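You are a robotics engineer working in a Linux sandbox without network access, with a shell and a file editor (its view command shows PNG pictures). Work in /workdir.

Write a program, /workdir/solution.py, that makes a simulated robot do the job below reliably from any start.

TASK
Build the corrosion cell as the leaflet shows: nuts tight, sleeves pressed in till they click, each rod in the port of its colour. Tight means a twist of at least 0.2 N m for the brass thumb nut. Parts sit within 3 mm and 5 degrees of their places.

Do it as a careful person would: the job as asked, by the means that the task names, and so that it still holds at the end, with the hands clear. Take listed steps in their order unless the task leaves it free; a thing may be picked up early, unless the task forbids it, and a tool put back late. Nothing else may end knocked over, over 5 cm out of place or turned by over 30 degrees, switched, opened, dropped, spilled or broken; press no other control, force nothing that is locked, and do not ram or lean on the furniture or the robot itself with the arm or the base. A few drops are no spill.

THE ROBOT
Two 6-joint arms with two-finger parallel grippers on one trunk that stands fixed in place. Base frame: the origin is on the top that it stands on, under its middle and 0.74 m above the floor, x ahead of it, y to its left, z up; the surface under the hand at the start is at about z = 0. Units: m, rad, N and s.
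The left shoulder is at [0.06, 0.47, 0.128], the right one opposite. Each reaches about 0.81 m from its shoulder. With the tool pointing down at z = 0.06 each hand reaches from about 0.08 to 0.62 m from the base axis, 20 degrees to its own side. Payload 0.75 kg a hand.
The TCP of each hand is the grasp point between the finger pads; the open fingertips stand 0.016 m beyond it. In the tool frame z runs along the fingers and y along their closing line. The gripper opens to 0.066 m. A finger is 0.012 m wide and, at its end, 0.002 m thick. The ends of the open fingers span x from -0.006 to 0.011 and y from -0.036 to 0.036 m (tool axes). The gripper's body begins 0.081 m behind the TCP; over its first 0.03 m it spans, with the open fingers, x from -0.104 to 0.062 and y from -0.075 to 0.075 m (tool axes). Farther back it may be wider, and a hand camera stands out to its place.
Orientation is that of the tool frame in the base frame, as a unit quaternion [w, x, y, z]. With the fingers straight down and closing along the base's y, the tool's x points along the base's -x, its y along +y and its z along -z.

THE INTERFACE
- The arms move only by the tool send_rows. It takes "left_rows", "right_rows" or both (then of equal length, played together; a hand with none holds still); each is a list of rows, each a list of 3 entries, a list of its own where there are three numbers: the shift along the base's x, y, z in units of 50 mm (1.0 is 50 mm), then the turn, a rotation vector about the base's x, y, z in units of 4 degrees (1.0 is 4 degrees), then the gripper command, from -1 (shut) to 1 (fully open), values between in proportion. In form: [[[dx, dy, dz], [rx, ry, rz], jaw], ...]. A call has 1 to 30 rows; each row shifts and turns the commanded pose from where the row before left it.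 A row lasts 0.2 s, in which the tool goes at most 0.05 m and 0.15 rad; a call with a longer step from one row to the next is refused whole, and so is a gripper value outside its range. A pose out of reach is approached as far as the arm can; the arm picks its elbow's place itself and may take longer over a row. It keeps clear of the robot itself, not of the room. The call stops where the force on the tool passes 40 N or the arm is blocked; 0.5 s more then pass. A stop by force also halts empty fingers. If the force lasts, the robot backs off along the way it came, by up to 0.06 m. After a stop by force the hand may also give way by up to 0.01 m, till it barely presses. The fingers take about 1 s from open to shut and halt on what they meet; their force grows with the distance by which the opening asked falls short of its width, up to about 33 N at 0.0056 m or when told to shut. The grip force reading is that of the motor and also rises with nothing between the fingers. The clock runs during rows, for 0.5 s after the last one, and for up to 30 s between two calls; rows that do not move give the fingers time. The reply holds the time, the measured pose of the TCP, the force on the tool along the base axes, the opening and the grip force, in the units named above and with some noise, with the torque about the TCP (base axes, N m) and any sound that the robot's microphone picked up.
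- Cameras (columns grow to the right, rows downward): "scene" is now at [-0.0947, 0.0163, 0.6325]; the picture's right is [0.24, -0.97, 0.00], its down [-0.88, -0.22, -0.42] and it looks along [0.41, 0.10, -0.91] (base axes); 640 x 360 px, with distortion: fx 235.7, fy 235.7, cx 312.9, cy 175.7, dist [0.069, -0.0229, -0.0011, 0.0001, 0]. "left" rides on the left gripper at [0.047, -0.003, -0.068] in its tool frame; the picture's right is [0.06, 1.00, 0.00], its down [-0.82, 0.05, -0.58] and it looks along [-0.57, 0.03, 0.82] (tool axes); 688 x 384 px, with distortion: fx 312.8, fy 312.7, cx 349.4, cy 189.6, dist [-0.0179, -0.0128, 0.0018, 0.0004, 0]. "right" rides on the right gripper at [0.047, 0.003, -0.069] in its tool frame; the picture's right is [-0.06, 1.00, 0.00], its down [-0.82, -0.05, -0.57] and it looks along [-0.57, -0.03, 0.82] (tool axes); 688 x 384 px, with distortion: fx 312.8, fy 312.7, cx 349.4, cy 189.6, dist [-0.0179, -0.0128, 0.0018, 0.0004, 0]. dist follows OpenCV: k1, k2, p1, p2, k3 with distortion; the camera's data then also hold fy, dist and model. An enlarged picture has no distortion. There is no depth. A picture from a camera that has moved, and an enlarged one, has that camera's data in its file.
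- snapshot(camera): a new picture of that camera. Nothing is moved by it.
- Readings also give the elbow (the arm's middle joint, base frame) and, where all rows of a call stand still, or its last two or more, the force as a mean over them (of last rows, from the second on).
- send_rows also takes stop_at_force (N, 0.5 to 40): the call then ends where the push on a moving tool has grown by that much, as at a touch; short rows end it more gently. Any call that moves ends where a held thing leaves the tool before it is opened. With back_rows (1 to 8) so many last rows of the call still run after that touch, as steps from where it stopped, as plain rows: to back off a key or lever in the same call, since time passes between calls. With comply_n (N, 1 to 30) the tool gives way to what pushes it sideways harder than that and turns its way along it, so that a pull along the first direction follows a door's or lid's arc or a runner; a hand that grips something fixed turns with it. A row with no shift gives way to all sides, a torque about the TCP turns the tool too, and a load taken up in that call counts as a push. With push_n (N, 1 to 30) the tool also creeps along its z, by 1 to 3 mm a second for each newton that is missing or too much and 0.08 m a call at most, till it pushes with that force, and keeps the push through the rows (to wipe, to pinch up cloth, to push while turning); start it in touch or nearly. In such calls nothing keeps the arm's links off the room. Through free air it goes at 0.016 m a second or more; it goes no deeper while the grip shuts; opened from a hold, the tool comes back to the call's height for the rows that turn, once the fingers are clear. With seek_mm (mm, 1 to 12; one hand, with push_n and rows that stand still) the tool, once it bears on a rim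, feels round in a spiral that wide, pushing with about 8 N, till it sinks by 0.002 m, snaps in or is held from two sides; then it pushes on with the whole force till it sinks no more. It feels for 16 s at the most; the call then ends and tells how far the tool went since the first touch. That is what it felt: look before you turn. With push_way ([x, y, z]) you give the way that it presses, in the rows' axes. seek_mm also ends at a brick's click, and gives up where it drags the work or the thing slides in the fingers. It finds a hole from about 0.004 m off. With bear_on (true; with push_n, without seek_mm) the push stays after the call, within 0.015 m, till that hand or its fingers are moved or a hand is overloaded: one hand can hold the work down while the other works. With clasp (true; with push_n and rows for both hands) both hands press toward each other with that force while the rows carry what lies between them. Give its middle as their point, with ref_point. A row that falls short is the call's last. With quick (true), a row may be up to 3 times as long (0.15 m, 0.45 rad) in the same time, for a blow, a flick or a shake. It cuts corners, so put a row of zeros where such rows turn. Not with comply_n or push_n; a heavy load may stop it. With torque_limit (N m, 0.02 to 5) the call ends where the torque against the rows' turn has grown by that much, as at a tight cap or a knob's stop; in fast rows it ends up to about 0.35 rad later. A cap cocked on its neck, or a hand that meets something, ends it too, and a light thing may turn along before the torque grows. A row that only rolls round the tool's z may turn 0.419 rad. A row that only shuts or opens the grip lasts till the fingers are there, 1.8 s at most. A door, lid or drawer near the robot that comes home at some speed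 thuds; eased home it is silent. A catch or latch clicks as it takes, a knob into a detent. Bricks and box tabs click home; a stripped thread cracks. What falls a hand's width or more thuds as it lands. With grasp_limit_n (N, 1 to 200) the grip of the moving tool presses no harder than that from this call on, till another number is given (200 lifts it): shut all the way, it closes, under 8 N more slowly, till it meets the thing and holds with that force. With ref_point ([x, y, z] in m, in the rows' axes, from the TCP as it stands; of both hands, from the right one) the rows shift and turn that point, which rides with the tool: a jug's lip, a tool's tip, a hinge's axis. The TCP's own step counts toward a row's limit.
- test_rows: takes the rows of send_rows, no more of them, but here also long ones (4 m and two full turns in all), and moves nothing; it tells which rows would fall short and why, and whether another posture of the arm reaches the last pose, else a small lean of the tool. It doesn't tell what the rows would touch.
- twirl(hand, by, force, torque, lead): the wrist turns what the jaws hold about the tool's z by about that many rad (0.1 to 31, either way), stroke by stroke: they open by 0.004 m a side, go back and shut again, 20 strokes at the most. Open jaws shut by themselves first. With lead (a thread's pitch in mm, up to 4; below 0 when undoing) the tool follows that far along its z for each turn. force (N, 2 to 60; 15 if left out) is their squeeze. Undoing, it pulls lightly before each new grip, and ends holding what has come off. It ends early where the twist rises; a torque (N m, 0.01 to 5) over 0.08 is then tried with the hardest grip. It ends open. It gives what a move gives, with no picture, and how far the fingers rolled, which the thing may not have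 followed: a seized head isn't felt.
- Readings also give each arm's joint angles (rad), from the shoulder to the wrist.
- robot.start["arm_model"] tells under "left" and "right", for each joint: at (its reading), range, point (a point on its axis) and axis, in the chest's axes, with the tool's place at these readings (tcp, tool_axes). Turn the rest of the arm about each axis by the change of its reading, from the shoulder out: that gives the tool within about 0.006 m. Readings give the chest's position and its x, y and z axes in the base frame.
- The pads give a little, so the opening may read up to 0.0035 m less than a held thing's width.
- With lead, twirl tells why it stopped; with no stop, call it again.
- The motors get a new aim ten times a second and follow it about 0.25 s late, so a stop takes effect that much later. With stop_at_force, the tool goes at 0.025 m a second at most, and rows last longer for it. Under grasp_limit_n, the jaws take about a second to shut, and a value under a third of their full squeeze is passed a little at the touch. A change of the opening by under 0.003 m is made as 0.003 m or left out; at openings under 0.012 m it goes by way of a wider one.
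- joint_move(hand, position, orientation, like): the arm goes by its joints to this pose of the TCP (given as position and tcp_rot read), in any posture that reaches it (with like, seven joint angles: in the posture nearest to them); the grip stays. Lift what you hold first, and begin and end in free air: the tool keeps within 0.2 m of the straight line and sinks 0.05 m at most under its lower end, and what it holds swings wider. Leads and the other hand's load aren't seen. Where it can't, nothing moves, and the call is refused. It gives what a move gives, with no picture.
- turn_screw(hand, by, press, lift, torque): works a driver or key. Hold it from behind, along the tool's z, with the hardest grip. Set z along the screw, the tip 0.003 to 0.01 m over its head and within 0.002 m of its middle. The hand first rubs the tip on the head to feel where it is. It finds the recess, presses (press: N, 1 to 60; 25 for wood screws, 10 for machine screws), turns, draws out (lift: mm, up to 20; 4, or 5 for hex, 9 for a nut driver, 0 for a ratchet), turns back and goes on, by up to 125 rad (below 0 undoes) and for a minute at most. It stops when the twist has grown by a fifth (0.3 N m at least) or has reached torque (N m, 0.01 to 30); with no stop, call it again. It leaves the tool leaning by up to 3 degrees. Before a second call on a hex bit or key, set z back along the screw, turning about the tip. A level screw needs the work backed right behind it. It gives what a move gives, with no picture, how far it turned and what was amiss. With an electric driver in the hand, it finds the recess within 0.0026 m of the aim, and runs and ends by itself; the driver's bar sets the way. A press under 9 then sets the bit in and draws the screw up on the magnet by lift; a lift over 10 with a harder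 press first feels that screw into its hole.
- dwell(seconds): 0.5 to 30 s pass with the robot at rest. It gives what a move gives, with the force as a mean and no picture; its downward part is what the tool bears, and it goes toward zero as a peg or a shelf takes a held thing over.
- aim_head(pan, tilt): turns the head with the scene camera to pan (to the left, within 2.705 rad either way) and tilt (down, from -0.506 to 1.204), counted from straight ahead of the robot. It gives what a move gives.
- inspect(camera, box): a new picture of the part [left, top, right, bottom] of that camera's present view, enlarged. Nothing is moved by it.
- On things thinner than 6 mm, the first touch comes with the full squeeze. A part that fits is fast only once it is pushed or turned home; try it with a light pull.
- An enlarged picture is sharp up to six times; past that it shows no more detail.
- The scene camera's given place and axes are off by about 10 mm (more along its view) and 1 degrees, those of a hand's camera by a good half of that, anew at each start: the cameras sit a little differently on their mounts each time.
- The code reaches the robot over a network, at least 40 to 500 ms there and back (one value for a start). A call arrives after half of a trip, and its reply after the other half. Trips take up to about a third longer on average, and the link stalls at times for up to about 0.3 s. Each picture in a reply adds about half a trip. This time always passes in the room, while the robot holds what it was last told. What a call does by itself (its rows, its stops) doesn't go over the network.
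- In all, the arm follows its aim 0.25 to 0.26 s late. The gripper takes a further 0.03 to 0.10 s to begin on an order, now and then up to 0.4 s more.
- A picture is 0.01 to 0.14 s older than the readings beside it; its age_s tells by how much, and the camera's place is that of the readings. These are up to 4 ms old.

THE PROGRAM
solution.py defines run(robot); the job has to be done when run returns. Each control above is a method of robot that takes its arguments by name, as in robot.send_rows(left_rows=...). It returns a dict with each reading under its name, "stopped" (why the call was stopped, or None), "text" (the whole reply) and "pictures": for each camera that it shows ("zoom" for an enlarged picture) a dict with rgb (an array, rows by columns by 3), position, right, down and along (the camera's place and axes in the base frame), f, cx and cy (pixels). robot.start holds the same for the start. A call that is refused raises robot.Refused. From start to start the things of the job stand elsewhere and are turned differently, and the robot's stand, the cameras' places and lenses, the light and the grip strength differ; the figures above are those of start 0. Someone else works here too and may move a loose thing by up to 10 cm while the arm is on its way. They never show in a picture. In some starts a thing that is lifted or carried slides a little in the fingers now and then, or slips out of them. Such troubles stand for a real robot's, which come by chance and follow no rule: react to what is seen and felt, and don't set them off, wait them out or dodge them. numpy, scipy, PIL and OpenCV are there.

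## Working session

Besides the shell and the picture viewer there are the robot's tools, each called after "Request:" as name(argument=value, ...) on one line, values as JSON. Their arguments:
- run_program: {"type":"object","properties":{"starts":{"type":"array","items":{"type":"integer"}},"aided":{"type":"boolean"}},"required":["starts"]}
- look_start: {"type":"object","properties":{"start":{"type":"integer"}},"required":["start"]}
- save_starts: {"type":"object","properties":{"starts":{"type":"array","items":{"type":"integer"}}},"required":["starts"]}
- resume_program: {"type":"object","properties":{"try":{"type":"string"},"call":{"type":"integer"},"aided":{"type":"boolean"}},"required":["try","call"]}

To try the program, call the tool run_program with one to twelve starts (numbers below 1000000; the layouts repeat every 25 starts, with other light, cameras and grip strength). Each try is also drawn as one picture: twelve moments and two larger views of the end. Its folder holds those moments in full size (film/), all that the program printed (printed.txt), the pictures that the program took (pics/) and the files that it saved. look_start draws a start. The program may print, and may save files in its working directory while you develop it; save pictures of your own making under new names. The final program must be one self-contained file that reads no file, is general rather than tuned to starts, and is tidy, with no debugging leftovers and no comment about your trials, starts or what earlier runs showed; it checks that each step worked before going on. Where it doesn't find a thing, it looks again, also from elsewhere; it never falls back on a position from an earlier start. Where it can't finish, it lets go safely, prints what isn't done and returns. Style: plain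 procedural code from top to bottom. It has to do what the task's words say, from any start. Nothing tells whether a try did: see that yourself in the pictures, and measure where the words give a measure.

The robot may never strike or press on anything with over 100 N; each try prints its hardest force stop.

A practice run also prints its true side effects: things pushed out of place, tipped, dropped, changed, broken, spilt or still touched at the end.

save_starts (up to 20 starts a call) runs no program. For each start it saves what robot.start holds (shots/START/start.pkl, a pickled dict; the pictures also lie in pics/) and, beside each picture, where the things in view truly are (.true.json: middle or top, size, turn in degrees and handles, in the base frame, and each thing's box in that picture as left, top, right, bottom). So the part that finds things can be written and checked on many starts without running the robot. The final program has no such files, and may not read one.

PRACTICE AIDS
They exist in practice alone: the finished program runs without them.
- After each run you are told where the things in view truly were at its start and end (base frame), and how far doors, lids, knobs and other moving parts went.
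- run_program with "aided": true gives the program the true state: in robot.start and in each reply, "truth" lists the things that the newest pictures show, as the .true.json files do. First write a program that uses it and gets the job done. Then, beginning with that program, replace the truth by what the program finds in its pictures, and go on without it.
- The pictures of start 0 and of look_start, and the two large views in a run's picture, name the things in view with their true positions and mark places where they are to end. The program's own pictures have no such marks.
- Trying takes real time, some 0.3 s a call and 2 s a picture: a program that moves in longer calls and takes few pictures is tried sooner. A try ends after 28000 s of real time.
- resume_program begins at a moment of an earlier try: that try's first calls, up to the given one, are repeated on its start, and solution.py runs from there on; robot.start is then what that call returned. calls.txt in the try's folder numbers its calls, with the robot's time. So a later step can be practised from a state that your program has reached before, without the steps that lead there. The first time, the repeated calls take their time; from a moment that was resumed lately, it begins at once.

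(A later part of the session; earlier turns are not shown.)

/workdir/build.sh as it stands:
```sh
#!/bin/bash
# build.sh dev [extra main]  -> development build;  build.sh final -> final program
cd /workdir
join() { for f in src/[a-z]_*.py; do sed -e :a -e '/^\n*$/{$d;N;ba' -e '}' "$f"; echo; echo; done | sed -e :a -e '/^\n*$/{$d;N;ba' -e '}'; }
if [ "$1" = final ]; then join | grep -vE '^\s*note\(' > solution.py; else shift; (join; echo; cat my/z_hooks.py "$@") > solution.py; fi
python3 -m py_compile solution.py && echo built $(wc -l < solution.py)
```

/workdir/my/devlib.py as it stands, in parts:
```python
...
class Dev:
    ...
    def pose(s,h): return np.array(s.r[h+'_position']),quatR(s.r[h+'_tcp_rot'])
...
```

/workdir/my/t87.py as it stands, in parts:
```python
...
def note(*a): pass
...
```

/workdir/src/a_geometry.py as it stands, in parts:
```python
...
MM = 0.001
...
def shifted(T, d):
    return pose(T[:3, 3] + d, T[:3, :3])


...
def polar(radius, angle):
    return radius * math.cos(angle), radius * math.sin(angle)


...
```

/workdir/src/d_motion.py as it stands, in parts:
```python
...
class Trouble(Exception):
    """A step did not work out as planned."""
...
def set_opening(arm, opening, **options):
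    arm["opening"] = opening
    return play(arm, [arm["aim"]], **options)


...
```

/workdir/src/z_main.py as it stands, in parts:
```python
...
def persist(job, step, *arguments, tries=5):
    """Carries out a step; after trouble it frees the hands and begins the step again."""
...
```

```bash
cd /workdir; cat > my/y9.py <<'EOF'
# practice only: lets go of large parts near the stand on purpose, to exercise the recovery
_install,_travel=install,travel
_D={'plan':{},'now':None}
def install(arm,part,how,seat):
    _D['now']=part['kind'] if _D['plan'].get(part['kind']) else None
    try: _install(arm,part,how,seat)
    finally: _D['now']=None
def travel(arm,T):
    if arm['load'] is None or not _D['now']: return _travel(arm,T)
    name=_D['now']; d,a=_D['plan'][name].pop(); _D['now']=None
    way=(arm['load']['home']-T)[:2,3]; a+=math.atan2(way[1],way[0])
    _travel(arm,shifted(T,polar(d,a)+(0,)))
    set_opening(arm,arm['hold']['width']+0.008); arm['robot'].dwell(seconds=1.5); r=arm['robot'].snapshot(camera='scene')
    note('DROP',name,'%.0f mm'%(d*1e3),[(t['centre'],t['foot_top_z'],t.get('tilt')) for t in r.get('truth',[]) if name in t['name']])
    raise Trouble('let go on purpose')
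def install_all(job,name,places):
    if name=='nut': raise Trouble('end of the test')
    persist(job,install_next,name,[pose(np.array(places[0])*MM)],tries=3+len(_D['plan'][name]))
_run0=_run
def _run(robot):
    rng=np.random.default_rng(int(robot.start['pictures']['scene']['rgb'].astype(np.int64).sum())%100000)
    some=lambda n,far=3:[(float(rng.uniform(*[(0,.006),(.006,.03),(.03,.09)][rng.integers(far)])),float(rng.uniform(-.5,.5))) for _ in range(n)]
    _D['plan']={'jar':some(1,2) if rng.random()<0.4 else [],'gasket':some(2),'lid':some(2)}
    note('DROP PLAN',_D['plan']); _run0(robot)
EOF
./build.sh dev my/y9.py
```

```text
built 2666
```

Request:
run_program(starts=[0,1,3,4,6,7,8,9,11,12], aided=true)

```text
start 0: the program ran to its end; ended at 628 s after 272 calls; force stops 0; side effects: none; picture: runs/063_start0/film.png
truly, at the start (base frame, m): cell stand middle [0.163, -0.066, 0.06], turned -65.0 degrees; glass jar middle [0.121, 0.155, 0.041], turned -83.0 degrees; orange rim gasket middle [0.361, 0.117, 0.006], turned -66.0 degrees; white cell lid middle [0.322, 0.402, 0.014], turned -25.0 degrees; green specimen rod middle [0.38, -0.273, 0.077], turned -90.0 degrees; purple gas tube middle [0.38, -0.365, 0.068], turned -90.0 degrees; red graphite rod middle [0.38, -0.135, 0.068], turned -90.0 degrees; red graphite rod middle [0.38, -0.319, 0.068], turned -90.0 degrees; blue reference electrode middle [0.38, -0.227, 0.068], turned -90.0 degrees; yellow temperature probe middle [0.38, -0.181, 0.068], turned -90.0 degrees; brass thumb nut middle [0.26, -0.205, 0.008], turned -141.0 degrees; brass thumb nut middle [0.178, -0.325, 0.008], turned -135.0 degrees; brass thumb nut middle [0.278, -0.297, 0.008], turned -71.0 degrees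; black port sleeve middle [0.234, -0.438, 0.012], turned -91.0 degrees; black port sleeve middle [0.202, -0.208, 0.012], turned -50.0 degrees; black port sleeve middle [0.059, -0.3, 0.012], turned 75.0 degrees
truly, at the end (base frame, m): cell stand middle [0.163, -0.065, 0.06], turned -66.0 degrees; glass jar middle [0.163, -0.066, 0.05], turned -70.0 degrees; orange rim gasket middle [0.322, -0.035, 0.006], turned -59.0 degrees; white cell lid middle [0.322, 0.402, 0.014], turned -25.0 degrees; green specimen rod middle [0.38, -0.273, 0.077], turned -90.0 degrees; purple gas tube middle [0.38, -0.365, 0.068], turned -90.0 degrees; red graphite rod middle [0.38, -0.135, 0.068], turned -90.0 degrees; red graphite rod middle [0.38, -0.319, 0.068], turned -90.0 degrees; blue reference electrode middle [0.38, -0.227, 0.068], turned -90.0 degrees; yellow temperature probe middle [0.38, -0.181, 0.068], turned -90.0 degrees; brass thumb nut middle [0.26, -0.205, 0.008], turned -141.0 degrees; brass thumb nut middle [0.178, -0.325, 0.008], turned -135.0 degrees; brass thumb nut middle [0.278, -0.297, 0.008], turned -71.0 degrees; black port sleeve middle [0.234, -0.438, 0.012], turned -91.0 degrees; black port sleeve middle [0.202, -0.208, 0.012], turned -50.0 degrees; black port sleeve middle [0.059, -0.3, 0.012], turned 75.0 degrees
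Trouble: let go on purpose
Trouble: let go on purpose
Trouble: let go on purpose
Trouble: no hand can bring the gasket to its place
Trouble: no hand can bring the gasket to its place
Trouble: no hand can bring the gasket to its place
Stopped: a step failed 5 times
Not done: gasket not in place, lid not in place, nut not in place, nut not in place, nut not in place, sleeve not in place, sleeve not in place, sleeve not in place, sleeve not in place, sleeve not in place, sleeve not in place, green rod not in place, red rod not in place, red rod not in place, yellow rod not in place, blue rod not in place, purple rod not in place
calls 272 clock 628 real 1611

start 1: the program ran to its end; ended at 889 s after 356 calls; force stops 0; side effects: none; picture: runs/063_start1/film.png
truly, at the start (base frame, m): cell stand middle [0.174, -0.001, 0.06], turned -103.0 degrees; glass jar middle [0.088, 0.167, 0.041], turned -83.0 degrees; orange rim gasket middle [0.25, 0.191, 0.006], turned -68.0 degrees; white cell lid middle [0.233, 0.389, 0.014], turned 152.0 degrees; green specimen rod middle [0.293, -0.315, 0.077], turned -86.0 degrees; purple gas tube middle [0.299, -0.407, 0.068], turned -86.0 degrees; red graphite rod middle [0.285, -0.177, 0.068], turned -86.0 degrees; red graphite rod middle [0.296, -0.361, 0.068], turned -86.0 degrees; blue reference electrode middle [0.29, -0.269, 0.068], turned -86.0 degrees; yellow temperature probe middle [0.287, -0.223, 0.068], turned -86.0 degrees; brass thumb nut middle [0.062, -0.158, 0.008], turned -109.0 degrees; brass thumb nut middle [0.225, -0.471, 0.008], turned -143.0 degrees; brass thumb nut middle [0.128, -0.179, 0.008], turned 120.0 degrees; black port sleeve middle [0.109, -0.322, 0.012], turned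 56.0 degrees; black port sleeve middle [0.316, -0.041, 0.012], turned -126.0 degrees; black port sleeve middle [0.152, -0.13, 0.012], turned -1.0 degrees
truly, at the end (base frame, m): cell stand middle [0.174, -0.001, 0.06], turned -103.0 degrees; glass jar middle [0.174, 0.0, 0.05], turned -56.0 degrees; orange rim gasket middle [0.213, 0.048, 0.053], turned -36.0 degrees; white cell lid middle [0.233, 0.389, 0.014], turned 152.0 degrees; green specimen rod middle [0.293, -0.315, 0.077], turned -86.0 degrees; purple gas tube middle [0.299, -0.407, 0.068], turned -86.0 degrees; red graphite rod middle [0.285, -0.177, 0.068], turned -86.0 degrees; red graphite rod middle [0.296, -0.361, 0.068], turned -86.0 degrees; blue reference electrode middle [0.29, -0.269, 0.068], turned -86.0 degrees; yellow temperature probe middle [0.287, -0.223, 0.068], turned -86.0 degrees; brass thumb nut middle [0.062, -0.158, 0.008], turned -109.0 degrees; brass thumb nut middle [0.225, -0.471, 0.008], turned -143.0 degrees; brass thumb nut middle [0.128, -0.179, 0.008], turned 120.0 degrees; black port sleeve middle [0.109, -0.322, 0.012], turned 56.0 degrees; black port sleeve middle [0.316, -0.041, 0.012], turned -126.0 degrees; black port sleeve middle [0.152, -0.13, 0.012], turned -1.0 degrees
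Trouble: let go on purpose
Trouble: let go on purpose
Trouble: not to be found: gasket
Trouble: not to be found: gasket
Trouble: not to be found: gasket
Trouble: not to be found: gasket
Stopped: a step failed 5 times
Not done: gasket not in place, lid not in place, nut not in place, nut not in place, nut not in place, sleeve not in place, sleeve not in place, sleeve not in place, sleeve not in place, sleeve not in place, sleeve not in place, green rod not in place, red rod not in place, red rod not in place, yellow rod not in place, blue rod not in place, purple rod not in place
calls 356 clock 889 real 1201

start 3: the program ran to its end; ended at 1008 s after 415 calls; force stops 0; side effects: none; picture: runs/063_start3/film.png
truly, at the start (base frame, m): cell stand middle [0.201, 0.011, 0.06], turned 84.0 degrees; glass jar middle [0.195, 0.169, 0.041], turned -81.0 degrees; orange rim gasket middle [0.365, 0.076, 0.006], turned 80.0 degrees; white cell lid middle [0.446, 0.364, 0.014], turned 111.0 degrees; green specimen rod middle [0.357, -0.321, 0.077], turned -92.0 degrees; purple gas tube middle [0.354, -0.413, 0.068], turned -91.0 degrees; red graphite rod middle [0.36, -0.183, 0.068], turned -91.0 degrees; red graphite rod middle [0.356, -0.367, 0.068], turned -91.0 degrees; blue reference electrode middle [0.358, -0.275, 0.068], turned -91.0 degrees; yellow temperature probe middle [0.359, -0.229, 0.068], turned -92.0 degrees; brass thumb nut middle [0.055, -0.152, 0.008], turned -156.0 degrees; brass thumb nut middle [0.241, -0.142, 0.008], turned -91.0 degrees; brass thumb nut middle [0.424, -0.313, 0.008], turned -32.0 degrees; black port sleeve middle [0.366, -0.116, 0.012], turned -125.0 degrees; black port sleeve middle [0.119,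 -0.283, 0.012], turned 152.0 degrees; black port sleeve middle [0.184, -0.309, 0.012], turned 141.0 degrees
truly, at the end (base frame, m): cell stand middle [0.201, 0.011, 0.06], turned 84.0 degrees; glass jar middle [0.201, 0.01, 0.05], turned -45.0 degrees; orange rim gasket middle [0.201, 0.01, 0.089], turned 74.0 degrees; white cell lid middle [0.201, 0.011, 0.108], turned 84.0 degrees; green specimen rod middle [0.357, -0.321, 0.077], turned -92.0 degrees; purple gas tube middle [0.354, -0.413, 0.068], turned -91.0 degrees; red graphite rod middle [0.36, -0.183, 0.068], turned -91.0 degrees; red graphite rod middle [0.356, -0.367, 0.068], turned -91.0 degrees; blue reference electrode middle [0.358, -0.275, 0.068], turned -91.0 degrees; yellow temperature probe middle [0.359, -0.229, 0.068], turned -92.0 degrees; brass thumb nut middle [0.055, -0.152, 0.008], turned -156.0 degrees; brass thumb nut middle [0.241, -0.142, 0.008], turned -91.0 degrees; brass thumb nut middle [0.424, -0.313, 0.008], turned -32.0 degrees; black port sleeve middle [0.366, -0.116, 0.012], turned -125.0 degrees; black port sleeve middle [0.119, -0.283, 0.012], turned 152.0 degrees; black port sleeve middle [0.184, -0.309, 0.012], turned 141.0 degrees
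Trouble: let go on purpose
Trouble: the left arm was stopped on its way: stopped in row 6 (left hand): the held thing left the tool; the commanded pose is now the measured one
Trouble: the left hand does not get to its place
Trouble: let go on purpose
Trouble: the lid is not where it was
Trouble: let go on purpose
Trouble: let go on purpose
Stopped: end of the test
Not done: nut not in place, nut not in place, nut not in place, sleeve not in place, sleeve not in place, sleeve not in place, sleeve not in place, sleeve not in place, sleeve not in place, green rod not in place, red rod not in place, red rod not in place, yellow rod not in place, blue rod not in place, purple rod not in place
calls 415 clock 1008 real 1440

start 4: the program ran to its end; ended at 648 s after 248 calls; force stops 0; side effects: tc gasket is still touched; picture: runs/063_start4/film.png
truly, at the start (base frame, m): cell stand middle [0.242, -0.028, 0.06], turned -92.0 degrees; glass jar middle [0.167, 0.173, 0.041], turned -104.0 degrees; orange rim gasket middle [0.354, 0.145, 0.006], turned -102.0 degrees; white cell lid middle [0.286, 0.358, 0.014], turned 43.0 degrees; green specimen rod middle [0.388, -0.201, 0.077], turned -89.0 degrees; purple gas tube middle [0.389, -0.293, 0.068], turned -89.0 degrees; red graphite rod middle [0.385, -0.063, 0.068], turned -89.0 degrees; red graphite rod middle [0.388, -0.247, 0.068], turned -89.0 degrees; blue reference electrode middle [0.387, -0.155, 0.068], turned -89.0 degrees; yellow temperature probe middle [0.386, -0.109, 0.068], turned -89.0 degrees; brass thumb nut middle [0.309, -0.187, 0.008], turned -150.0 degrees; brass thumb nut middle [0.378, -0.375, 0.008], turned 164.0 degrees; brass thumb nut middle [0.168, -0.333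, 0.008], turned 53.0 degrees; black port sleeve middle [0.126, -0.077, 0.012], turned 99.0 degrees; black port sleeve middle [0.393, -0.506, 0.012], turned -110.0 degrees; black port sleeve middle [0.547, -0.245, 0.012], turned 79.0 degrees
truly, at the end (base frame, m): cell stand middle [0.242, -0.028, 0.06], turned -92.0 degrees; glass jar middle [0.242, -0.029, 0.05], turned -72.0 degrees; orange rim gasket middle [0.331, 0.568, 0.338], turned -138.0 degrees; white cell lid middle [0.286, 0.358, 0.014], turned 43.0 degrees; green specimen rod middle [0.388, -0.201, 0.077], turned -89.0 degrees; purple gas tube middle [0.389, -0.293, 0.068], turned -89.0 degrees; red graphite rod middle [0.385, -0.063, 0.068], turned -89.0 degrees; red graphite rod middle [0.388, -0.247, 0.068], turned -89.0 degrees; blue reference electrode middle [0.387, -0.155, 0.068], turned -89.0 degrees; yellow temperature probe middle [0.386, -0.109, 0.068], turned -89.0 degrees; brass thumb nut middle [0.309, -0.187, 0.008], turned -150.0 degrees; brass thumb nut middle [0.378, -0.375, 0.008], turned 164.0 degrees; brass thumb nut middle [0.168, -0.333, 0.008], turned 53.0 degrees; black port sleeve middle [0.126, -0.077, 0.012], turned 99.0 degrees; black port sleeve middle [0.393, -0.506, 0.012], turned -110.0 degrees; black port sleeve middle [0.547, -0.245, 0.012], turned 79.0 degrees
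Trouble: let go on purpose
Trouble: let go on purpose
Trouble: the gasket was missed
Trouble: the gasket was missed
Trouble: the gasket was missed
Trouble: the gasket was missed
Stopped: a step failed 5 times
Not done: gasket not in place, lid not in place, nut not in place, nut not in place, nut not in place, sleeve not in place, sleeve not in place, sleeve not in place, sleeve not in place, sleeve not in place, sleeve not in place, green rod not in place, red rod not in place, red rod not in place, yellow rod not in place, blue rod not in place, purple rod not in place
calls 248 clock 648 real 1065

start 6: the program ran to its end; ended at 1146 s after 470 calls; force stops 0; side effects: none; picture: runs/063_start6/film.png
truly, at the start (base frame, m): cell stand middle [0.307, -0.006, 0.06], turned -97.0 degrees; glass jar middle [0.142, 0.143, 0.041], turned -95.0 degrees; orange rim gasket middle [0.362, 0.163, 0.006], turned -81.0 degrees; white cell lid middle [0.271, 0.365, 0.014], turned -132.0 degrees; green specimen rod middle [0.38, -0.273, 0.077], turned -90.0 degrees; purple gas tube middle [0.38, -0.365, 0.068], turned -90.0 degrees; red graphite rod middle [0.38, -0.135, 0.068], turned -90.0 degrees; red graphite rod middle [0.38, -0.319, 0.068], turned -90.0 degrees; blue reference electrode middle [0.38, -0.227, 0.068], turned -90.0 degrees; yellow temperature probe middle [0.38, -0.181, 0.068], turned -90.0 degrees; brass thumb nut middle [0.362, -0.488, 0.008], turned -20.0 degrees; brass thumb nut middle [0.314, -0.423, 0.008], turned -35.0 degrees; brass thumb nut middle [0.266, -0.151, 0.008], turned 106.0 degrees; black port sleeve middle [0.217, -0.134, 0.012], turned -89.0 degrees; black port sleeve middle [0.18, -0.093, 0.012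], turned 58.0 degrees; black port sleeve middle [0.143, -0.173, 0.012], turned 13.0 degrees
truly, at the end (base frame, m): cell stand middle [0.307, -0.006, 0.06], turned -97.0 degrees; glass jar middle [0.308, -0.007, 0.05], turned -85.0 degrees; orange rim gasket middle [0.309, -0.007, 0.089], turned 143.0 degrees; white cell lid middle [0.234, 0.012, 0.078], turned -99.0 degrees; green specimen rod middle [0.38, -0.273, 0.077], turned -90.0 degrees; purple gas tube middle [0.38, -0.365, 0.068], turned -90.0 degrees; red graphite rod middle [0.38, -0.135, 0.068], turned -90.0 degrees; red graphite rod middle [0.38, -0.319, 0.068], turned -90.0 degrees; blue reference electrode middle [0.38, -0.227, 0.068], turned -90.0 degrees; yellow temperature probe middle [0.38, -0.181, 0.068], turned -90.0 degrees; brass thumb nut middle [0.362, -0.488, 0.008], turned -20.0 degrees; brass thumb nut middle [0.314, -0.423, 0.008], turned -35.0 degrees; brass thumb nut middle [0.266, -0.151, 0.008], turned 106.0 degrees; black port sleeve middle [0.217, -0.134, 0.012], turned -89.0 degrees; black port sleeve middle [0.18, -0.093, 0.012], turned 58.0 degrees; black port sleeve middle [0.143, -0.173, 0.012], turned 13.0 degrees
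Trouble: the jar is not where it was
Trouble: let go on purpose
Trouble: let go on purpose
Trouble: let go on purpose
Trouble: let go on purpose
Trouble: not to be found: lid
Trouble: not to be found: lid
Trouble: not to be found: lid
Stopped: a step failed 5 times
Not done: lid not in place, nut not in place, nut not in place, nut not in place, sleeve not in place, sleeve not in place, sleeve not in place, sleeve not in place, sleeve not in place, sleeve not in place, green rod not in place, red rod not in place, red rod not in place, yellow rod not in place, blue rod not in place, purple rod not in place
calls 470 clock 1145 real 1548

start 7: the program ran to its end; ended at 300 s after 137 calls; force stops 0; side effects: none; picture: runs/063_start7/film.png
truly, at the start (base frame, m): cell stand middle [0.33, 0.0, 0.06], turned -90.0 degrees; glass jar middle [0.205, 0.16, 0.041], turned -85.0 degrees; orange rim gasket middle [0.424, 0.176, 0.006], turned -84.0 degrees; white cell lid middle [0.336, 0.39, 0.014], turned 139.0 degrees; green specimen rod middle [0.45, -0.31, 0.077], turned -90.0 degrees; purple gas tube middle [0.451, -0.402, 0.068], turned -90.0 degrees; red graphite rod middle [0.449, -0.172, 0.068], turned -90.0 degrees; red graphite rod middle [0.451, -0.356, 0.068], turned -90.0 degrees; blue reference electrode middle [0.45, -0.264, 0.068], turned -90.0 degrees; yellow temperature probe middle [0.45, -0.218, 0.068], turned -90.0 degrees; brass thumb nut middle [0.563, -0.232, 0.008], turned 84.0 degrees; brass thumb nut middle [0.514, -0.326, 0.008], turned -59.0 degrees; brass thumb nut middle [0.247, -0.443, 0.008], turned 116.0 degrees; black port sleeve middle [0.32, -0.131, 0.012], turned -115.0 degrees; black port sleeve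 middle [0.257, -0.222, 0.012], turned -22.0 degrees; black port sleeve middle [0.389, -0.269, 0.012], turned -109.0 degrees
truly, at the end (base frame, m): cell stand middle [0.33, 0.0, 0.06], turned -90.0 degrees; glass jar middle [0.42, 0.087, 0.049], turned -110.0 degrees; orange rim gasket middle [0.425, 0.178, 0.006], turned -83.0 degrees; white cell lid middle [0.336, 0.39, 0.014], turned 139.0 degrees; green specimen rod middle [0.45, -0.31, 0.077], turned -90.0 degrees; purple gas tube middle [0.451, -0.402, 0.068], turned -90.0 degrees; red graphite rod middle [0.449, -0.172, 0.068], turned -90.0 degrees; red graphite rod middle [0.451, -0.356, 0.068], turned -90.0 degrees; blue reference electrode middle [0.45, -0.264, 0.068], turned -90.0 degrees; yellow temperature probe middle [0.45, -0.218, 0.068], turned -90.0 degrees; brass thumb nut middle [0.563, -0.232, 0.008], turned 84.0 degrees; brass thumb nut middle [0.514, -0.326, 0.008], turned -59.0 degrees; brass thumb nut middle [0.247, -0.443, 0.008], turned 116.0 degrees; black port sleeve middle [0.32, -0.131, 0.012], turned -115.0 degrees; black port sleeve middle [0.257, -0.222, 0.012], turned -22.0 degrees; black port sleeve middle [0.389, -0.269, 0.012], turned -109.0 degrees
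Trouble: let go on purpose
Trouble: the jar was missed
Trouble: the jar was missed
Trouble: the jar was missed
Stopped: a step failed 4 times
Not done: jar not in place, gasket not in place, lid not in place, nut not in place, nut not in place, nut not in place, sleeve not in place, sleeve not in place, sleeve not in place, sleeve not in place, sleeve not in place, sleeve not in place, green rod not in place, red rod not in place, red rod not in place, yellow rod not in place, blue rod not in place, purple rod not in place
calls 137 clock 300 real 576

start 8: the program ran to its end; ended at 865 s after 380 calls; force stops 0; side effects: none; picture: runs/063_start8/film.png
truly, at the start (base frame, m): cell stand middle [0.279, 0.002, 0.06], turned -5.0 degrees; glass jar middle [0.284, 0.18, 0.041], turned -65.0 degrees; orange rim gasket middle [0.432, 0.207, 0.006], turned -86.0 degrees; white cell lid middle [0.326, 0.382, 0.014], turned 175.0 degrees; green specimen rod middle [0.394, -0.308, 0.077], turned -93.0 degrees; purple gas tube middle [0.389, -0.4, 0.068], turned -93.0 degrees; red graphite rod middle [0.401, -0.17, 0.068], turned -93.0 degrees; red graphite rod middle [0.391, -0.354, 0.068], turned -93.0 degrees; blue reference electrode middle [0.396, -0.262, 0.068], turned -93.0 degrees; yellow temperature probe middle [0.399, -0.216, 0.068], turned -93.0 degrees; brass thumb nut middle [0.358, -0.504, 0.008], turned -88.0 degrees; brass thumb nut middle [0.281, -0.306, 0.008], turned 49.0 degrees; brass thumb nut middle [0.293, -0.167, 0.008], turned -159.0 degrees; black port sleeve middle [0.251, -0.375, 0.012], turned -37.0 degrees; black port sleeve middle [0.467, -0.324, 0.012], turned 2.0 degrees; black port sleeve middle [0.405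, 0.023, 0.012], turned 118.0 degrees
truly, at the end (base frame, m): cell stand middle [0.279, 0.002, 0.06], turned -5.0 degrees; glass jar middle [0.278, 0.001, 0.05], turned -129.0 degrees; white cell lid middle [0.278, 0.001, 0.108], turned -5.0 degrees; green specimen rod middle [0.394, -0.308, 0.077], turned -93.0 degrees; purple gas tube middle [0.389, -0.4, 0.068], turned -93.0 degrees; red graphite rod middle [0.401, -0.17, 0.068], turned -93.0 degrees; red graphite rod middle [0.391, -0.354, 0.068], turned -93.0 degrees; blue reference electrode middle [0.396, -0.262, 0.068], turned -93.0 degrees; yellow temperature probe middle [0.399, -0.216, 0.068], turned -93.0 degrees; brass thumb nut middle [0.358, -0.504, 0.008], turned -88.0 degrees; brass thumb nut middle [0.281, -0.306, 0.008], turned 49.0 degrees; brass thumb nut middle [0.293, -0.167, 0.008], turned -159.0 degrees; black port sleeve middle [0.251, -0.375, 0.012], turned -37.0 degrees; black port sleeve middle [0.467, -0.324, 0.012], turned 2.0 degrees; black port sleeve middle [0.405, 0.023, 0.012], turned 118.0 degrees; black port sleeve middle [0.458, -0.015, 0.012], turned 32.0 degrees
Trouble: let go on purpose
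Trouble: let go on purpose
Trouble: let go on purpose
Trouble: let go on purpose
Stopped: end of the test
Not done: nut not in place, nut not in place, nut not in place, sleeve not in place, sleeve not in place, sleeve not in place, sleeve not in place, sleeve not in place, sleeve not in place, green rod not in place, red rod not in place, red rod not in place, yellow rod not in place, blue rod not in place, purple rod not in place
calls 380 clock 865 real 1328

start 9: the program ran to its end; ended at 850 s after 368 calls; force stops 0; side effects: none; picture: runs/063_start9/film.png
truly, at the start (base frame, m): cell stand middle [0.186, 0.011, 0.06], turned 96.0 degrees; glass jar middle [0.207, 0.178, 0.041], turned -103.0 degrees; orange rim gasket middle [0.354, 0.181, 0.006], turned -102.0 degrees; white cell lid middle [0.305, 0.372, 0.014], turned -60.0 degrees; green specimen rod middle [0.361, -0.3, 0.077], turned -89.0 degrees; purple gas tube middle [0.363, -0.392, 0.068], turned -89.0 degrees; red graphite rod middle [0.359, -0.162, 0.068], turned -89.0 degrees; red graphite rod middle [0.362, -0.346, 0.068], turned -89.0 degrees; blue reference electrode middle [0.361, -0.254, 0.068], turned -89.0 degrees; yellow temperature probe middle [0.36, -0.208, 0.068], turned -89.0 degrees; brass thumb nut middle [0.323, 0.062, 0.008], turned -56.0 degrees; brass thumb nut middle [0.295, -0.486, 0.008], turned 164.0 degrees; brass thumb nut middle [0.424, -0.265, 0.008], turned -3.0 degrees; black port sleeve middle [0.393, -0.027, 0.012], turned -150.0 degrees; black port sleeve middle [0.344, -0.024, 0.012], turned 65.0 degrees; black port sleeve middle [0.475, -0.383, 0.012], turned -136.0 degrees
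truly, at the end (base frame, m): cell stand middle [0.186, 0.011, 0.06], turned 96.0 degrees; glass jar middle [0.186, 0.01, 0.05], turned 179.0 degrees; orange rim gasket middle [0.186, 0.01, 0.089], turned 50.0 degrees; white cell lid middle [0.186, 0.011, 0.108], turned 96.0 degrees; green specimen rod middle [0.361, -0.3, 0.077], turned -89.0 degrees; purple gas tube middle [0.363, -0.392, 0.068], turned -89.0 degrees; red graphite rod middle [0.359, -0.162, 0.068], turned -89.0 degrees; red graphite rod middle [0.362, -0.346, 0.068], turned -89.0 degrees; blue reference electrode middle [0.361, -0.254, 0.068], turned -89.0 degrees; yellow temperature probe middle [0.36, -0.208, 0.068], turned -89.0 degrees; brass thumb nut middle [0.323, 0.062, 0.008], turned -56.0 degrees; brass thumb nut middle [0.295, -0.486, 0.008], turned 164.0 degrees; brass thumb nut middle [0.424, -0.265, 0.008], turned -3.0 degrees; black port sleeve middle [0.393, -0.027, 0.012], turned -150.0 degrees; black port sleeve middle [0.344, -0.024, 0.012], turned 65.0 degrees; black port sleeve middle [0.475, -0.383, 0.012], turned -136.0 degrees
Trouble: let go on purpose
Trouble: let go on purpose
Trouble: let go on purpose
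Trouble: let go on purpose
Stopped: end of the test
Not done: nut not in place, nut not in place, nut not in place, sleeve not in place, sleeve not in place, sleeve not in place, sleeve not in place, sleeve not in place, sleeve not in place, green rod not in place, red rod not in place, red rod not in place, yellow rod not in place, blue rod not in place, purple rod not in place
calls 368 clock 850 real 1308

start 11: the program ran to its end; ended at 500 s after 188 calls; force stops 0; side effects: none; picture: runs/063_start11/film.png
truly, at the start (base frame, m): cell stand middle [0.252, -0.006, 0.06], turned -93.0 degrees; glass jar middle [0.172, 0.195, 0.041], turned -63.0 degrees; orange rim gasket middle [0.359, 0.194, 0.006], turned -93.0 degrees; white cell lid middle [0.36, 0.36, 0.014], turned 80.0 degrees; green specimen rod middle [0.393, -0.292, 0.077], turned -87.0 degrees; purple gas tube middle [0.397, -0.384, 0.068], turned -87.0 degrees; red graphite rod middle [0.386, -0.154, 0.068], turned -87.0 degrees; red graphite rod middle [0.395, -0.338, 0.068], turned -87.0 degrees; blue reference electrode middle [0.391, -0.246, 0.068], turned -87.0 degrees; yellow temperature probe middle [0.388, -0.2, 0.068], turned -87.0 degrees; brass thumb nut middle [0.369, -0.47, 0.008], turned 104.0 degrees; brass thumb nut middle [0.234, -0.202, 0.008], turned -105.0 degrees; brass thumb nut middle [0.125, -0.032, 0.008], turned -28.0 degrees; black port sleeve middle [0.265, -0.141, 0.012], turned 36.0 degrees; black port sleeve middle [0.395, 0.016, 0.012], turned -8.0 degrees; black port sleeve middle [0.393, -0.102, 0.012], turned -71.0 degrees
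truly, at the end (base frame, m): cell stand middle [0.252, -0.006, 0.06], turned -93.0 degrees; glass jar middle [0.252, -0.006, 0.05], turned -32.0 degrees; orange rim gasket middle [0.286, 0.124, 0.006], turned 114.0 degrees; white cell lid middle [0.36, 0.36, 0.014], turned 80.0 degrees; green specimen rod middle [0.393, -0.292, 0.077], turned -87.0 degrees; purple gas tube middle [0.397, -0.384, 0.068], turned -87.0 degrees; red graphite rod middle [0.386, -0.154, 0.068], turned -87.0 degrees; red graphite rod middle [0.395, -0.338, 0.068], turned -87.0 degrees; blue reference electrode middle [0.391, -0.246, 0.068], turned -87.0 degrees; yellow temperature probe middle [0.388, -0.2, 0.068], turned -87.0 degrees; brass thumb nut middle [0.369, -0.47, 0.008], turned 104.0 degrees; brass thumb nut middle [0.234, -0.202, 0.008], turned -105.0 degrees; brass thumb nut middle [0.125, -0.032, 0.008], turned -28.0 degrees; black port sleeve middle [0.265, -0.141, 0.012], turned 36.0 degrees; black port sleeve middle [0.395, 0.016, 0.012], turned -8.0 degrees; black port sleeve middle [0.393, -0.102, 0.012], turned -71.0 degrees
Trouble: let go on purpose
Trouble: no hand can bring the gasket to its place
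Trouble: no hand can bring the gasket to its place
Trouble: no hand can bring the gasket to its place
Trouble: no hand can bring the gasket to its place
Stopped: a step failed 5 times
Not done: gasket not in place, lid not in place, nut not in place, nut not in place, nut not in place, sleeve not in place, sleeve not in place, sleeve not in place, sleeve not in place, sleeve not in place, sleeve not in place, green rod not in place, red rod not in place, red rod not in place, yellow rod not in place, blue rod not in place, purple rod not in place
calls 188 clock 500 real 1710

start 12: the program ran to its end; ended at 397 s after 195 calls; force stops 0; side effects: none; picture: runs/063_start12/film.png
truly, at the start (base frame, m): cell stand middle [0.33, -0.05, 0.06], turned -90.0 degrees; glass jar middle [0.213, 0.117, 0.041], turned -96.0 degrees; orange rim gasket middle [0.406, 0.12, 0.006], turned -66.0 degrees; white cell lid middle [0.312, 0.323, 0.014], turned 29.0 degrees; green specimen rod middle [0.411, -0.336, 0.077], turned -88.0 degrees; purple gas tube middle [0.414, -0.428, 0.068], turned -88.0 degrees; red graphite rod middle [0.407, -0.198, 0.068], turned -88.0 degrees; red graphite rod middle [0.413, -0.382, 0.068], turned -88.0 degrees; blue reference electrode middle [0.41, -0.29, 0.068], turned -88.0 degrees; yellow temperature probe middle [0.409, -0.244, 0.068], turned -88.0 degrees; brass thumb nut middle [0.327, -0.422, 0.008], turned -8.0 degrees; brass thumb nut middle [0.479, -0.281, 0.008], turned -179.0 degrees; brass thumb nut middle [0.441, -0.076, 0.008], turned -104.0 degrees; black port sleeve middle [0.209, -0.465, 0.012], turned 168.0 degrees; black port sleeve middle [0.202, -0.012, 0.012], turned 102.0 degrees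; black port sleeve middle [0.097, -0.225, 0.012], turned -125.0 degrees
truly, at the end (base frame, m): 
Trouble: let go on purpose
Trouble: the right arm was stopped on its way: stopped in row 8 (right hand): the held thing left the tool; the commanded pose is now the measured one
Trouble: the jar was missed
Trouble: the jar was missed
Stopped: a step failed 4 times
Not done: jar not in place, gasket not in place, lid not in place, nut not in place, nut not in place, nut not in place, sleeve not in place, sleeve not in place, sleeve not in place, sleeve not in place, sleeve not in place, sleeve not in place, green rod not in place, red rod not in place, red rod not in place, yellow rod not in place, blue rod not in place, purple rod not in place
calls 195 clock 397 real 737
```

```bash
cd /workdir; for s in 0 1 3 4 6 7 8 9 11 12; do echo "== $s"; grep -E "DROP [a-z]|askew|TROUBLE|seated|NEARER" runs/063_start$s/log.txt | grep -v "on purpose" | sed -e 's/File "sol.*//' -e 's/^\[\([0-9]*\)|[^]]*\]/\1/' | cut -c1-150 | head -19; done
```

```text
== 0
88 DROP jar 20 mm [([0.16, -0.049, 0.056], [0.006, 0.105], 7)]
101 askew from afar jar #19 (150.2 -59.0 27.5 | tilt -2.5 4.9 yaw 0.0) 0.55 TRUE 160 -49 z 6..105 yaw -22.0
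105 askew jar ['#20', '#21'] (147.9 -50.1 16.4 | tilt 3.4 -0.7 yaw -0.0) 0.46 TRUE 160 -49 z 6..105 yaw -22.0
105 PLAN NEARER right [40.  0.] 0.7088821701889105 (300.0 0.0 0.0 | tilt 0.0 0.0 yaw -0.0)
155 seated jar [ 0.17 -0.38 -0.53]
170 DROP gasket 4 mm [([0.166, -0.059, 0.093], [0.076, 0.11], 9)]
183 askew from afar gasket #38 (157.0 -55.1 89.8 | tilt 4.1 8.3 yaw 1.4) 0.99 TRUE 166 -59 z 76..110 yaw -52.0
187 askew gasket ['#39', '#40'] (157.8 -55.5 87.6 | tilt 3.7 8.1 yaw 0.0) 0.98 TRUE 166 -59 z 76..110 yaw -52.0
187 PLAN NEARER right [100.   0.] 1.715837434937284 (300.0 30.0 0.0 | tilt 0.0 0.0 yaw 0.0)
217 DROP gasket 81 mm [([0.322, -0.035, 0.006], [0.0, 0.011], 180)]
230 askew from afar gasket #48 (312.3 -27.8 -7.0 | tilt 0.2 2.9 yaw -0.0) 0.75 TRUE 322 -35 z 0..11 yaw -59.0
234 askew gasket ['#49', '#50'] (314.5 -28.5 -9.0 | tilt 1.2 -1.0 yaw -0.0) 0.71 TRUE 322 -35 z 0..11 yaw -59.0
234 TROUBLE no hand can bring the gasket to its place 
248 askew from afar gasket #52 (312.4 -27.8 -7.1 | tilt 0.2 2.9 yaw -0.0) 0.75 TRUE 322 -35 z 0..11 yaw -59.0
252 askew gasket ['#53', '#54'] (314.4 -28.5 -9.1 | tilt 1.3 -0.5 yaw 0.2) 0.69 TRUE 322 -35 z 0..11 yaw -59.0
252 TROUBLE no hand can bring the gasket to its place 
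266 askew from afar gasket #56 (312.5 -27.8 -7.3 | tilt 0.2 2.9 yaw -0.1) 0.74 TRUE 322 -35 z 0..11 yaw -59.0
270 askew gasket ['#57', '#58'] (314.5 -28.4 -9.0 | tilt 1.4 -0.7 yaw 0.2) 0.70 TRUE 322 -35 z 0..11 yaw -59.0
270 TROUBLE no hand can bring the gasket to its place 
== 1
89 DROP jar 4 mm [([0.174, -0.001, 0.05], [0.009, 0.091], 0)]
102 askew from afar jar #19 (172.9 0.4 9.9 | tilt -2.2 -0.0 yaw 0.0) 0.63 TRUE 174 -1 z 9..91 yaw -53.0
107 askew jar ['#20', '#21'] (172.5 0.6 11.4 | tilt -0.1 -0.0 yaw 0.0) 0.57 TRUE 174 -1 z 9..91 yaw -53.0
107 PLAN NEARER left [320.   0.] 0.6834004765656579 (120.0 150.0 0.0 | tilt 0.0 0.0 yaw 0.0)
150 seated jar [-0.09  1.05 -0.5 ]
163 DROP gasket 55 mm [([0.213, 0.048, 0.053], [-0.007, 0.114], 67)]
211 TROUBLE not to be found: gasket 
259 TROUBLE not to be found: gasket 
307 TROUBLE not to be found: gasket 
355 TROUBLE not to be found: gasket 
== 3
104 seated jar [ 0.39 -0.87 -0.4 ]
116 DROP gasket 22 mm [([0.226, -0.001, 0.108], [0.079, 0.138], 22)]
130 askew from afar gasket #27 (216.3 4.7 102.5 | tilt -18.7 9.2 yaw 2.9) 0.96 TRUE 226 -1 z 79..138 yaw -14.0
135 askew gasket ['#28', '#29'] (216.4 4.8 102.8 | tilt -19.9 8.8 yaw -0.0) 0.90 TRUE 226 -1 z 79..138 yaw -14.0
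135 PLAN NEARER left [260.   0.] 1.2378365516452594 (360.0 0.0 0.0 | tilt 0.0 0.0 yaw -0.0)
160 TROUBLE the left arm was stopped on its way: stopped in row 6 (left hand): the held thing left the tool; the commanded pose is now the measured on
175 askew from afar gasket #36 (356.3 4.9 0.7 | tilt 0.0 0.0 yaw 0.0) 1.00 TRUE 368 -4 z 0..11 yaw 42.0
180 askew gasket ['#37', '#38'] (356.9 4.8 0.1 | tilt -0.0 0.1 yaw -0.0) 0.97 TRUE 368 -4 z 0..11 yaw 42.0
188 TROUBLE the left hand does not get to its place 
205 DROP gasket 2 mm [([0.201, 0.011, 0.089], [0.083, 0.094], 0)]
219 askew from afar gasket #44 (189.4 16.7 83.6 | tilt 0.1 0.1 yaw -0.0) 0.99 TRUE 201 11 z 83..94 yaw -39.0
224 askew gasket ['#45', '#46'] (189.9 16.5 82.7 | tilt 0.2 -0.1 yaw 0.0) 0.83 TRUE 201 11 z 83..94 yaw -39.0
224 PLAN NEARER right [40.  0.] 1.7937931104185623 (360.0 0.0 0.0 | tilt 0.0 0.0 yaw 0.0)
265 seated gasket [0.15 0.54 0.38]
269 TROUBLE the lid is not where it was 
282 askew from afar lid #62 (498.9 320.8 -0.9 | tilt -0.2 0.0 yaw -157.7) 1.00 TRUE 514 310 z 0..28 yaw 111.0
286 askew lid ['#63', '#64'] (498.1 320.1 0.8 | tilt 0.0 0.2 yaw -157.4) 0.99 TRUE 514 310 z 0..28 yaw 111.0
305 DROP lid 39 mm [([0.226, 0.034, 0.127], [0.083, 0.17], 16)]
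318 askew from afar lid #70 (218.0 43.5 111.6 | tilt -11.0 -11.2 yaw 174.5) 1.00 TRUE 226 34 z 83..170 yaw 85.0
== 4
86 DROP jar 2 mm [([0.242, -0.028, 0.05], [0.009, 0.091], 0)]
99 askew from afar jar #19 (245.9 -29.1 9.1 | tilt -0.2 0.0 yaw -0.0) 0.66 TRUE 242 -28 z 9..91 yaw -64.0
103 askew jar ['#20', '#21'] (245.8 -28.9 8.8 | tilt -0.2 -0.2 yaw -0.0) 0.56 TRUE 242 -28 z 9..91 yaw -64.0
103 PLAN NEARER left [330.   0.] 0.7105746002602664 (120.0 60.0 0.0 | tilt 0.0 0.0 yaw -0.0)
156 seated jar [ 0.57 -0.69 -0.45]
170 DROP gasket 30 mm [([0.273, 0.099, 0.013], [-0.003, 0.029], 172)]
184 askew from afar gasket #38 (277.2 95.8 -0.6 | tilt 0.2 7.7 yaw 0.0) 0.80 TRUE 273 99 z -3..29 yaw 134.0
189 askew gasket ['#39', '#40'] (277.4 97.1 -1.1 | tilt 0.5 8.4 yaw 1.1) 0.66 TRUE 273 99 z -3..29 yaw 134.0
189 PLAN NEARER left [230.   0.] 1.8425243634167812 (120.0 90.0 0.0 | tilt 0.0 0.0 yaw 1.1)
215 TROUBLE the gasket was missed 
229 TROUBLE the gasket was missed 
238 TROUBLE the gasket was missed 
247 TROUBLE the gasket was missed 
== 6
76 TROUBLE the jar is not where it was 
118 seated jar [ 0.63 -1.01 -0.59]
132 DROP gasket 6 mm [([0.308, -0.001, 0.093], [0.078, 0.109], 8)]
146 askew from afar gasket #29 (303.8 3.8 88.4 | tilt -0.5 7.5 yaw -0.0) 0.96 TRUE 308 -1 z 78..109 yaw -151.0
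151 askew gasket ['#30', '#31'] (304.2 3.9 87.5 | tilt -0.9 7.6 yaw -0.9) 0.84 TRUE 308 -1 z 78..109 yaw -151.0
151 PLAN NEARER right [110.   0.] 1.7420321085858923 (150.0 60.0 0.0 | tilt 0.0 0.0 yaw -0.9)
182 DROP gasket 6 mm [([0.298, -0.005, 0.093], [0.072, 0.114], 15)]
195 askew from afar gasket #39 (296.2 -0.2 86.7 | tilt -14.7 2.2 yaw 0.8) 0.96 TRUE 298 -5 z 72..114 yaw 164.0
199 askew gasket ['#40', '#41'] (295.5 0.1 87.4 | tilt -14.3 2.0 yaw -2.1) 0.93 TRUE 298 -5 z 72..114 yaw 164.0
199 PLAN NEARER left [290.   0.] 1.616779054313397 (150.0 60.0 0.0 | tilt 0.0 0.0 yaw -2.1)
246 seated gasket [-0.87  1.04  0.14]
262 DROP lid 18 mm [([0.3, 0.012, 0.134], [0.12, 0.148], 0)]
275 askew from afar lid #58 (296.9 17.5 119.5 | tilt -0.1 -0.1 yaw -5.5) 0.99 TRUE 300 12 z 120..148 yaw -97.0
280 askew lid ['#59', '#60'] (296.5 17.6 119.9 | tilt -0.1 -0.1 yaw -5.6) 0.99 TRUE 300 12 z 120..148 yaw -97.0
280 PLAN NEARER left [290.   0.] 0.7696003006477753 (120.0 120.0 0.0 | tilt 0.0 0.0 yaw -5.6)
313 DROP lid 59 mm [([0.234, 0.012, 0.078], [-0.004, 0.16], 70)]
326 askew from afar lid #70 (244.0 12.9 78.4 | tilt -52.3 8.0 yaw -0.8) 0.52 TRUE 234 12 z -4..160 yaw -99.0
331 askew lid ['#71', '#72'] (247.2 13.5 71.7 | tilt -51.4 9.3 yaw 56.1) 0.32 TRUE 234 12 z -4..160 yaw -99.0
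365 TROUBLE not to be found: lid 
== 7
88 DROP jar 22 mm [([0.324, 0.03, 0.15], [0.089, 0.211], 21)]
101 askew from afar jar #19 (307.7 11.5 14.0 | tilt -8.9 3.9 yaw -0.0) 0.42 
106 askew jar ['#20', '#21'] (306.5 12.6 14.4 | tilt -6.6 1.7 yaw -0.0) 0.35 
106 PLAN NEARER right [40.  0.] 0.717233683067074 (150.0 0.0 0.0 | tilt 0.0 0.0 yaw -0.0)
116 TROUBLE the jar was missed 
118 PLAN NEARER right [90.  0.] 0.8100172066977032 (150.0 0.0 0.0 | tilt 0.0 0.0 yaw 0.1)
127 TROUBLE the jar was missed 
129 PLAN NEARER left [330.   0.] 0.8013982466311942 (150.0 0.0 0.0 | tilt 0.0 0.0 yaw 0.2)
136 TROUBLE the jar was missed 
== 8
107 seated jar [-0.26 -0.75 -0.5 ]
121 DROP gasket 2 mm [([0.281, 0.005, 0.093], [0.08, 0.107], 6)]
134 askew from afar gasket #27 (282.2 9.0 88.4 | tilt 3.7 5.0 yaw -0.6) 0.97 TRUE 281 5 z 80..107 yaw -94.0
139 askew gasket ['#28', '#29'] (282.5 9.3 87.0 | tilt 3.2 3.9 yaw -0.8) 0.75 TRUE 281 5 z 80..107 yaw -94.0
139 PLAN NEARER left [270.   0.] 1.704242383693446 (120.0 -90.0 0.0 | tilt 0.0 0.0 yaw -0.8)
173 DROP gasket 23 mm [([0.24, -0.027, 0.066], [0.008, 0.124], 61)]
186 askew from afar gasket #38 (246.7 -19.9 63.8 | tilt -39.3 -30.7 yaw 3.9) 0.78 TRUE 240 -27 z 8..124 yaw -49.0
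190 askew gasket ['#39', '#40'] (246.3 -19.9 63.9 | tilt -39.6 -30.9 yaw 3.9) 0.68 TRUE 240 -27 z 8..124 yaw -49.0
190 PLAN NEARER right [50.  0.] 2.9800084925531745 (120.0 -90.0 0.0 | tilt 0.0 0.0 yaw 3.9)
244 seated gasket [-0.21 -0.03  0.32]
259 DROP lid 4 mm [([0.28, 0.007, 0.134], [0.12, 0.148], 0)]
273 askew from afar lid #57 (282.3 11.1 119.5 | tilt 0.1 0.0 yaw 86.8) 1.00 TRUE 280 7 z 120..148 yaw -4.0
278 askew lid ['#58', '#59'] (281.5 11.0 119.6 | tilt 0.0 -0.1 yaw 86.6) 0.98 TRUE 280 7 z 120..148 yaw -4.0
278 PLAN NEARER right [80.  5.] 1.0312134226479839 (120.0 -120.0 0.0 | tilt 0.0 0.0 yaw 86.6)
312 DROP lid 7 mm [([0.273, -0.003, 0.134], [0.12, 0.148], 0)]
325 askew from afar lid #69 (275.5 1.0 119.5 | tilt 0.1 0.0 yaw 86.0) 1.00 TRUE 273 -3 z 120..148 yaw -5.0
330 askew lid ['#70', '#71'] (274.7 1.0 120.1 | tilt 0.0 -0.2 yaw 85.8) 0.96 TRUE 273 -3 z 120..148 yaw -5.0
330 PLAN NEARER right [100.   0.] 0.7958051037126833 (120.0 -120.0 0.0 | tilt 0.0 0.0 yaw 85.8)
379 seated lid [ 0.35 -0.7  -0.19]
== 9
111 seated jar [ 0.62 -1.09 -2.01]
126 DROP gasket 4 mm [([0.19, 0.012, 0.093], [0.081, 0.105], 6)]
140 askew from afar gasket #27 (194.3 7.0 91.2 | tilt 6.2 0.5 yaw -0.0) 0.98 TRUE 190 12 z 81..105 yaw 174.0
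145 askew gasket ['#28', '#29'] (196.2 7.0 87.4 | tilt 5.2 0.7 yaw -0.5) 0.91 TRUE 190 12 z 81..105 yaw 174.0
145 PLAN NEARER left [230.   0.] 1.7394877608929549 (120.0 150.0 0.0 | tilt 0.0 0.0 yaw -0.5)
174 DROP gasket 24 mm [([0.19, 0.035, 0.106], [0.082, 0.131], 18)]
188 askew from afar gasket #38 (197.3 32.2 101.2 | tilt -2.7 -17.2 yaw 2.1) 0.94 TRUE 190 35 z 82..131 yaw 164.0
193 askew gasket ['#39', '#40'] (197.4 32.3 101.2 | tilt -2.9 -17.2 yaw -0.4) 0.91 TRUE 190 35 z 82..131 yaw 164.0
193 PLAN NEARER left [10.  0.] 1.3443996411977701 (120.0 150.0 0.0 | tilt 0.0 0.0 yaw -0.4)
239 seated gasket [-0.36 -0.35  0.27]
254 DROP lid 6 mm [([0.187, 0.017, 0.134], [0.12, 0.148], 0)]
268 askew from afar lid #58 (193.8 12.3 120.5 | tilt 0.2 -0.0 yaw -174.2) 0.99 TRUE 187 17 z 120..148 yaw 96.0
273 askew lid ['#59', '#60'] (193.7 12.2 120.3 | tilt -0.2 0.1 yaw -174.5) 0.99 TRUE 187 17 z 120..148 yaw 96.0
273 PLAN NEARER left [290.   0.] 0.7632215364605234 (120.0 180.0 0.0 | tilt 0.0 0.0 yaw -174.5)
307 DROP lid 5 mm [([0.183, 0.016, 0.134], [0.12, 0.148], 0)]
320 askew from afar lid #70 (189.7 11.3 120.6 | tilt 0.2 -0.0 yaw -174.2) 0.99 TRUE 183 16 z 120..148 yaw 96.0
325 askew lid ['#71', '#72'] (189.7 11.0 119.8 | tilt -0.1 0.1 yaw -174.5) 0.98 TRUE 183 16 z 120..148 yaw 96.0
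325 PLAN NEARER left [260.   0.] 0.7724198408800093 (120.0 180.0 0.0 | tilt 0.0 0.0 yaw -174.5)
367 seated lid [ 0.31 -0.07 -0.1 ]
== 11
107 seated jar [1.7  1.23 1.04]
119 DROP gasket 30 mm [([0.267, 0.024, 0.107], [0.061, 0.153], 32)]
132 askew from afar gasket #27 (285.7 131.7 -4.8 | tilt -48.2 -17.3 yaw -5.2) 0.65 TRUE 286 124 z 0..11 yaw 114.0
136 askew gasket ['#28', '#29'] (279.0 129.8 -9.2 | tilt -0.8 0.0 yaw 0.0) 0.62 TRUE 286 124 z 0..11 yaw 114.0
136 TROUBLE no hand can bring the gasket to its place 
149 askew from afar gasket #31 (284.1 131.6 -3.3 | tilt -47.3 -18.9 yaw -4.1) 0.62 TRUE 286 124 z 0..11 yaw 114.0
153 askew gasket ['#32', '#33'] (279.2 129.4 -9.5 | tilt -0.8 0.3 yaw 0.0) 0.61 TRUE 286 124 z 0..11 yaw 114.0
153 TROUBLE no hand can bring the gasket to its place 
166 askew from afar gasket #35 (286.0 131.8 -5.3 | tilt -48.2 -17.4 yaw -5.1) 0.65 TRUE 286 124 z 0..11 yaw 114.0
170 askew gasket ['#36', '#37'] (279.3 129.5 -9.7 | tilt -0.9 0.2 yaw -0.1) 0.59 TRUE 286 124 z 0..11 yaw 114.0
170 TROUBLE no hand can bring the gasket to its place 
183 askew from afar gasket #39 (285.6 131.7 -4.7 | tilt -48.2 -17.3 yaw -5.2) 0.66 TRUE 286 124 z 0..11 yaw 114.0
187 askew gasket ['#40', '#41'] (279.2 129.5 -9.4 | tilt -0.7 0.0 yaw -0.1) 0.59 TRUE 286 124 z 0..11 yaw 114.0
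187 TROUBLE no hand can bring the gasket to its place 
== 12
116 DROP jar 0 mm [([0.33, -0.05, 0.05], [0.009, 0.091], 0)]
129 askew from afar jar #28 (341.0 -53.9 1.2 | tilt -0.7 0.4 yaw 0.0) 0.74 TRUE 330 -50 z 9..91 yaw -47.0
133 askew jar ['#29', '#30'] (333.8 -51.8 8.9 | tilt 0.2 -0.4 yaw -0.0) 0.57 TRUE 330 -50 z 9..91 yaw -47.0
133 PLAN NEARER right [30.  0.] 0.7174612883346158 (120.0 60.0 0.0 | tilt 0.0 0.0 yaw -0.0)
158 TROUBLE the right arm was stopped on its way: stopped in row 8 (right hand): the held thing left the tool; the commanded pose is now the measured 
174 askew from afar jar #39 (332.1 -53.9 15.0 | tilt -5.7 2.0 yaw -0.0) 0.40 
178 askew jar ['#40', '#41'] (333.5 -55.4 15.9 | tilt -4.6 -2.9 yaw -0.0) 0.33 
178 PLAN NEARER right [140.   0.] 0.7135306315840165 (120.0 60.0 0.0 | tilt 0.0 0.0 yaw -0.0)
185 TROUBLE the jar was missed 
187 PLAN NEARER right [50.  0.] 0.6917448009218286 (120.0 60.0 0.0 | tilt 0.0 0.0 yaw 0.2)
194 TROUBLE the jar was missed 
```

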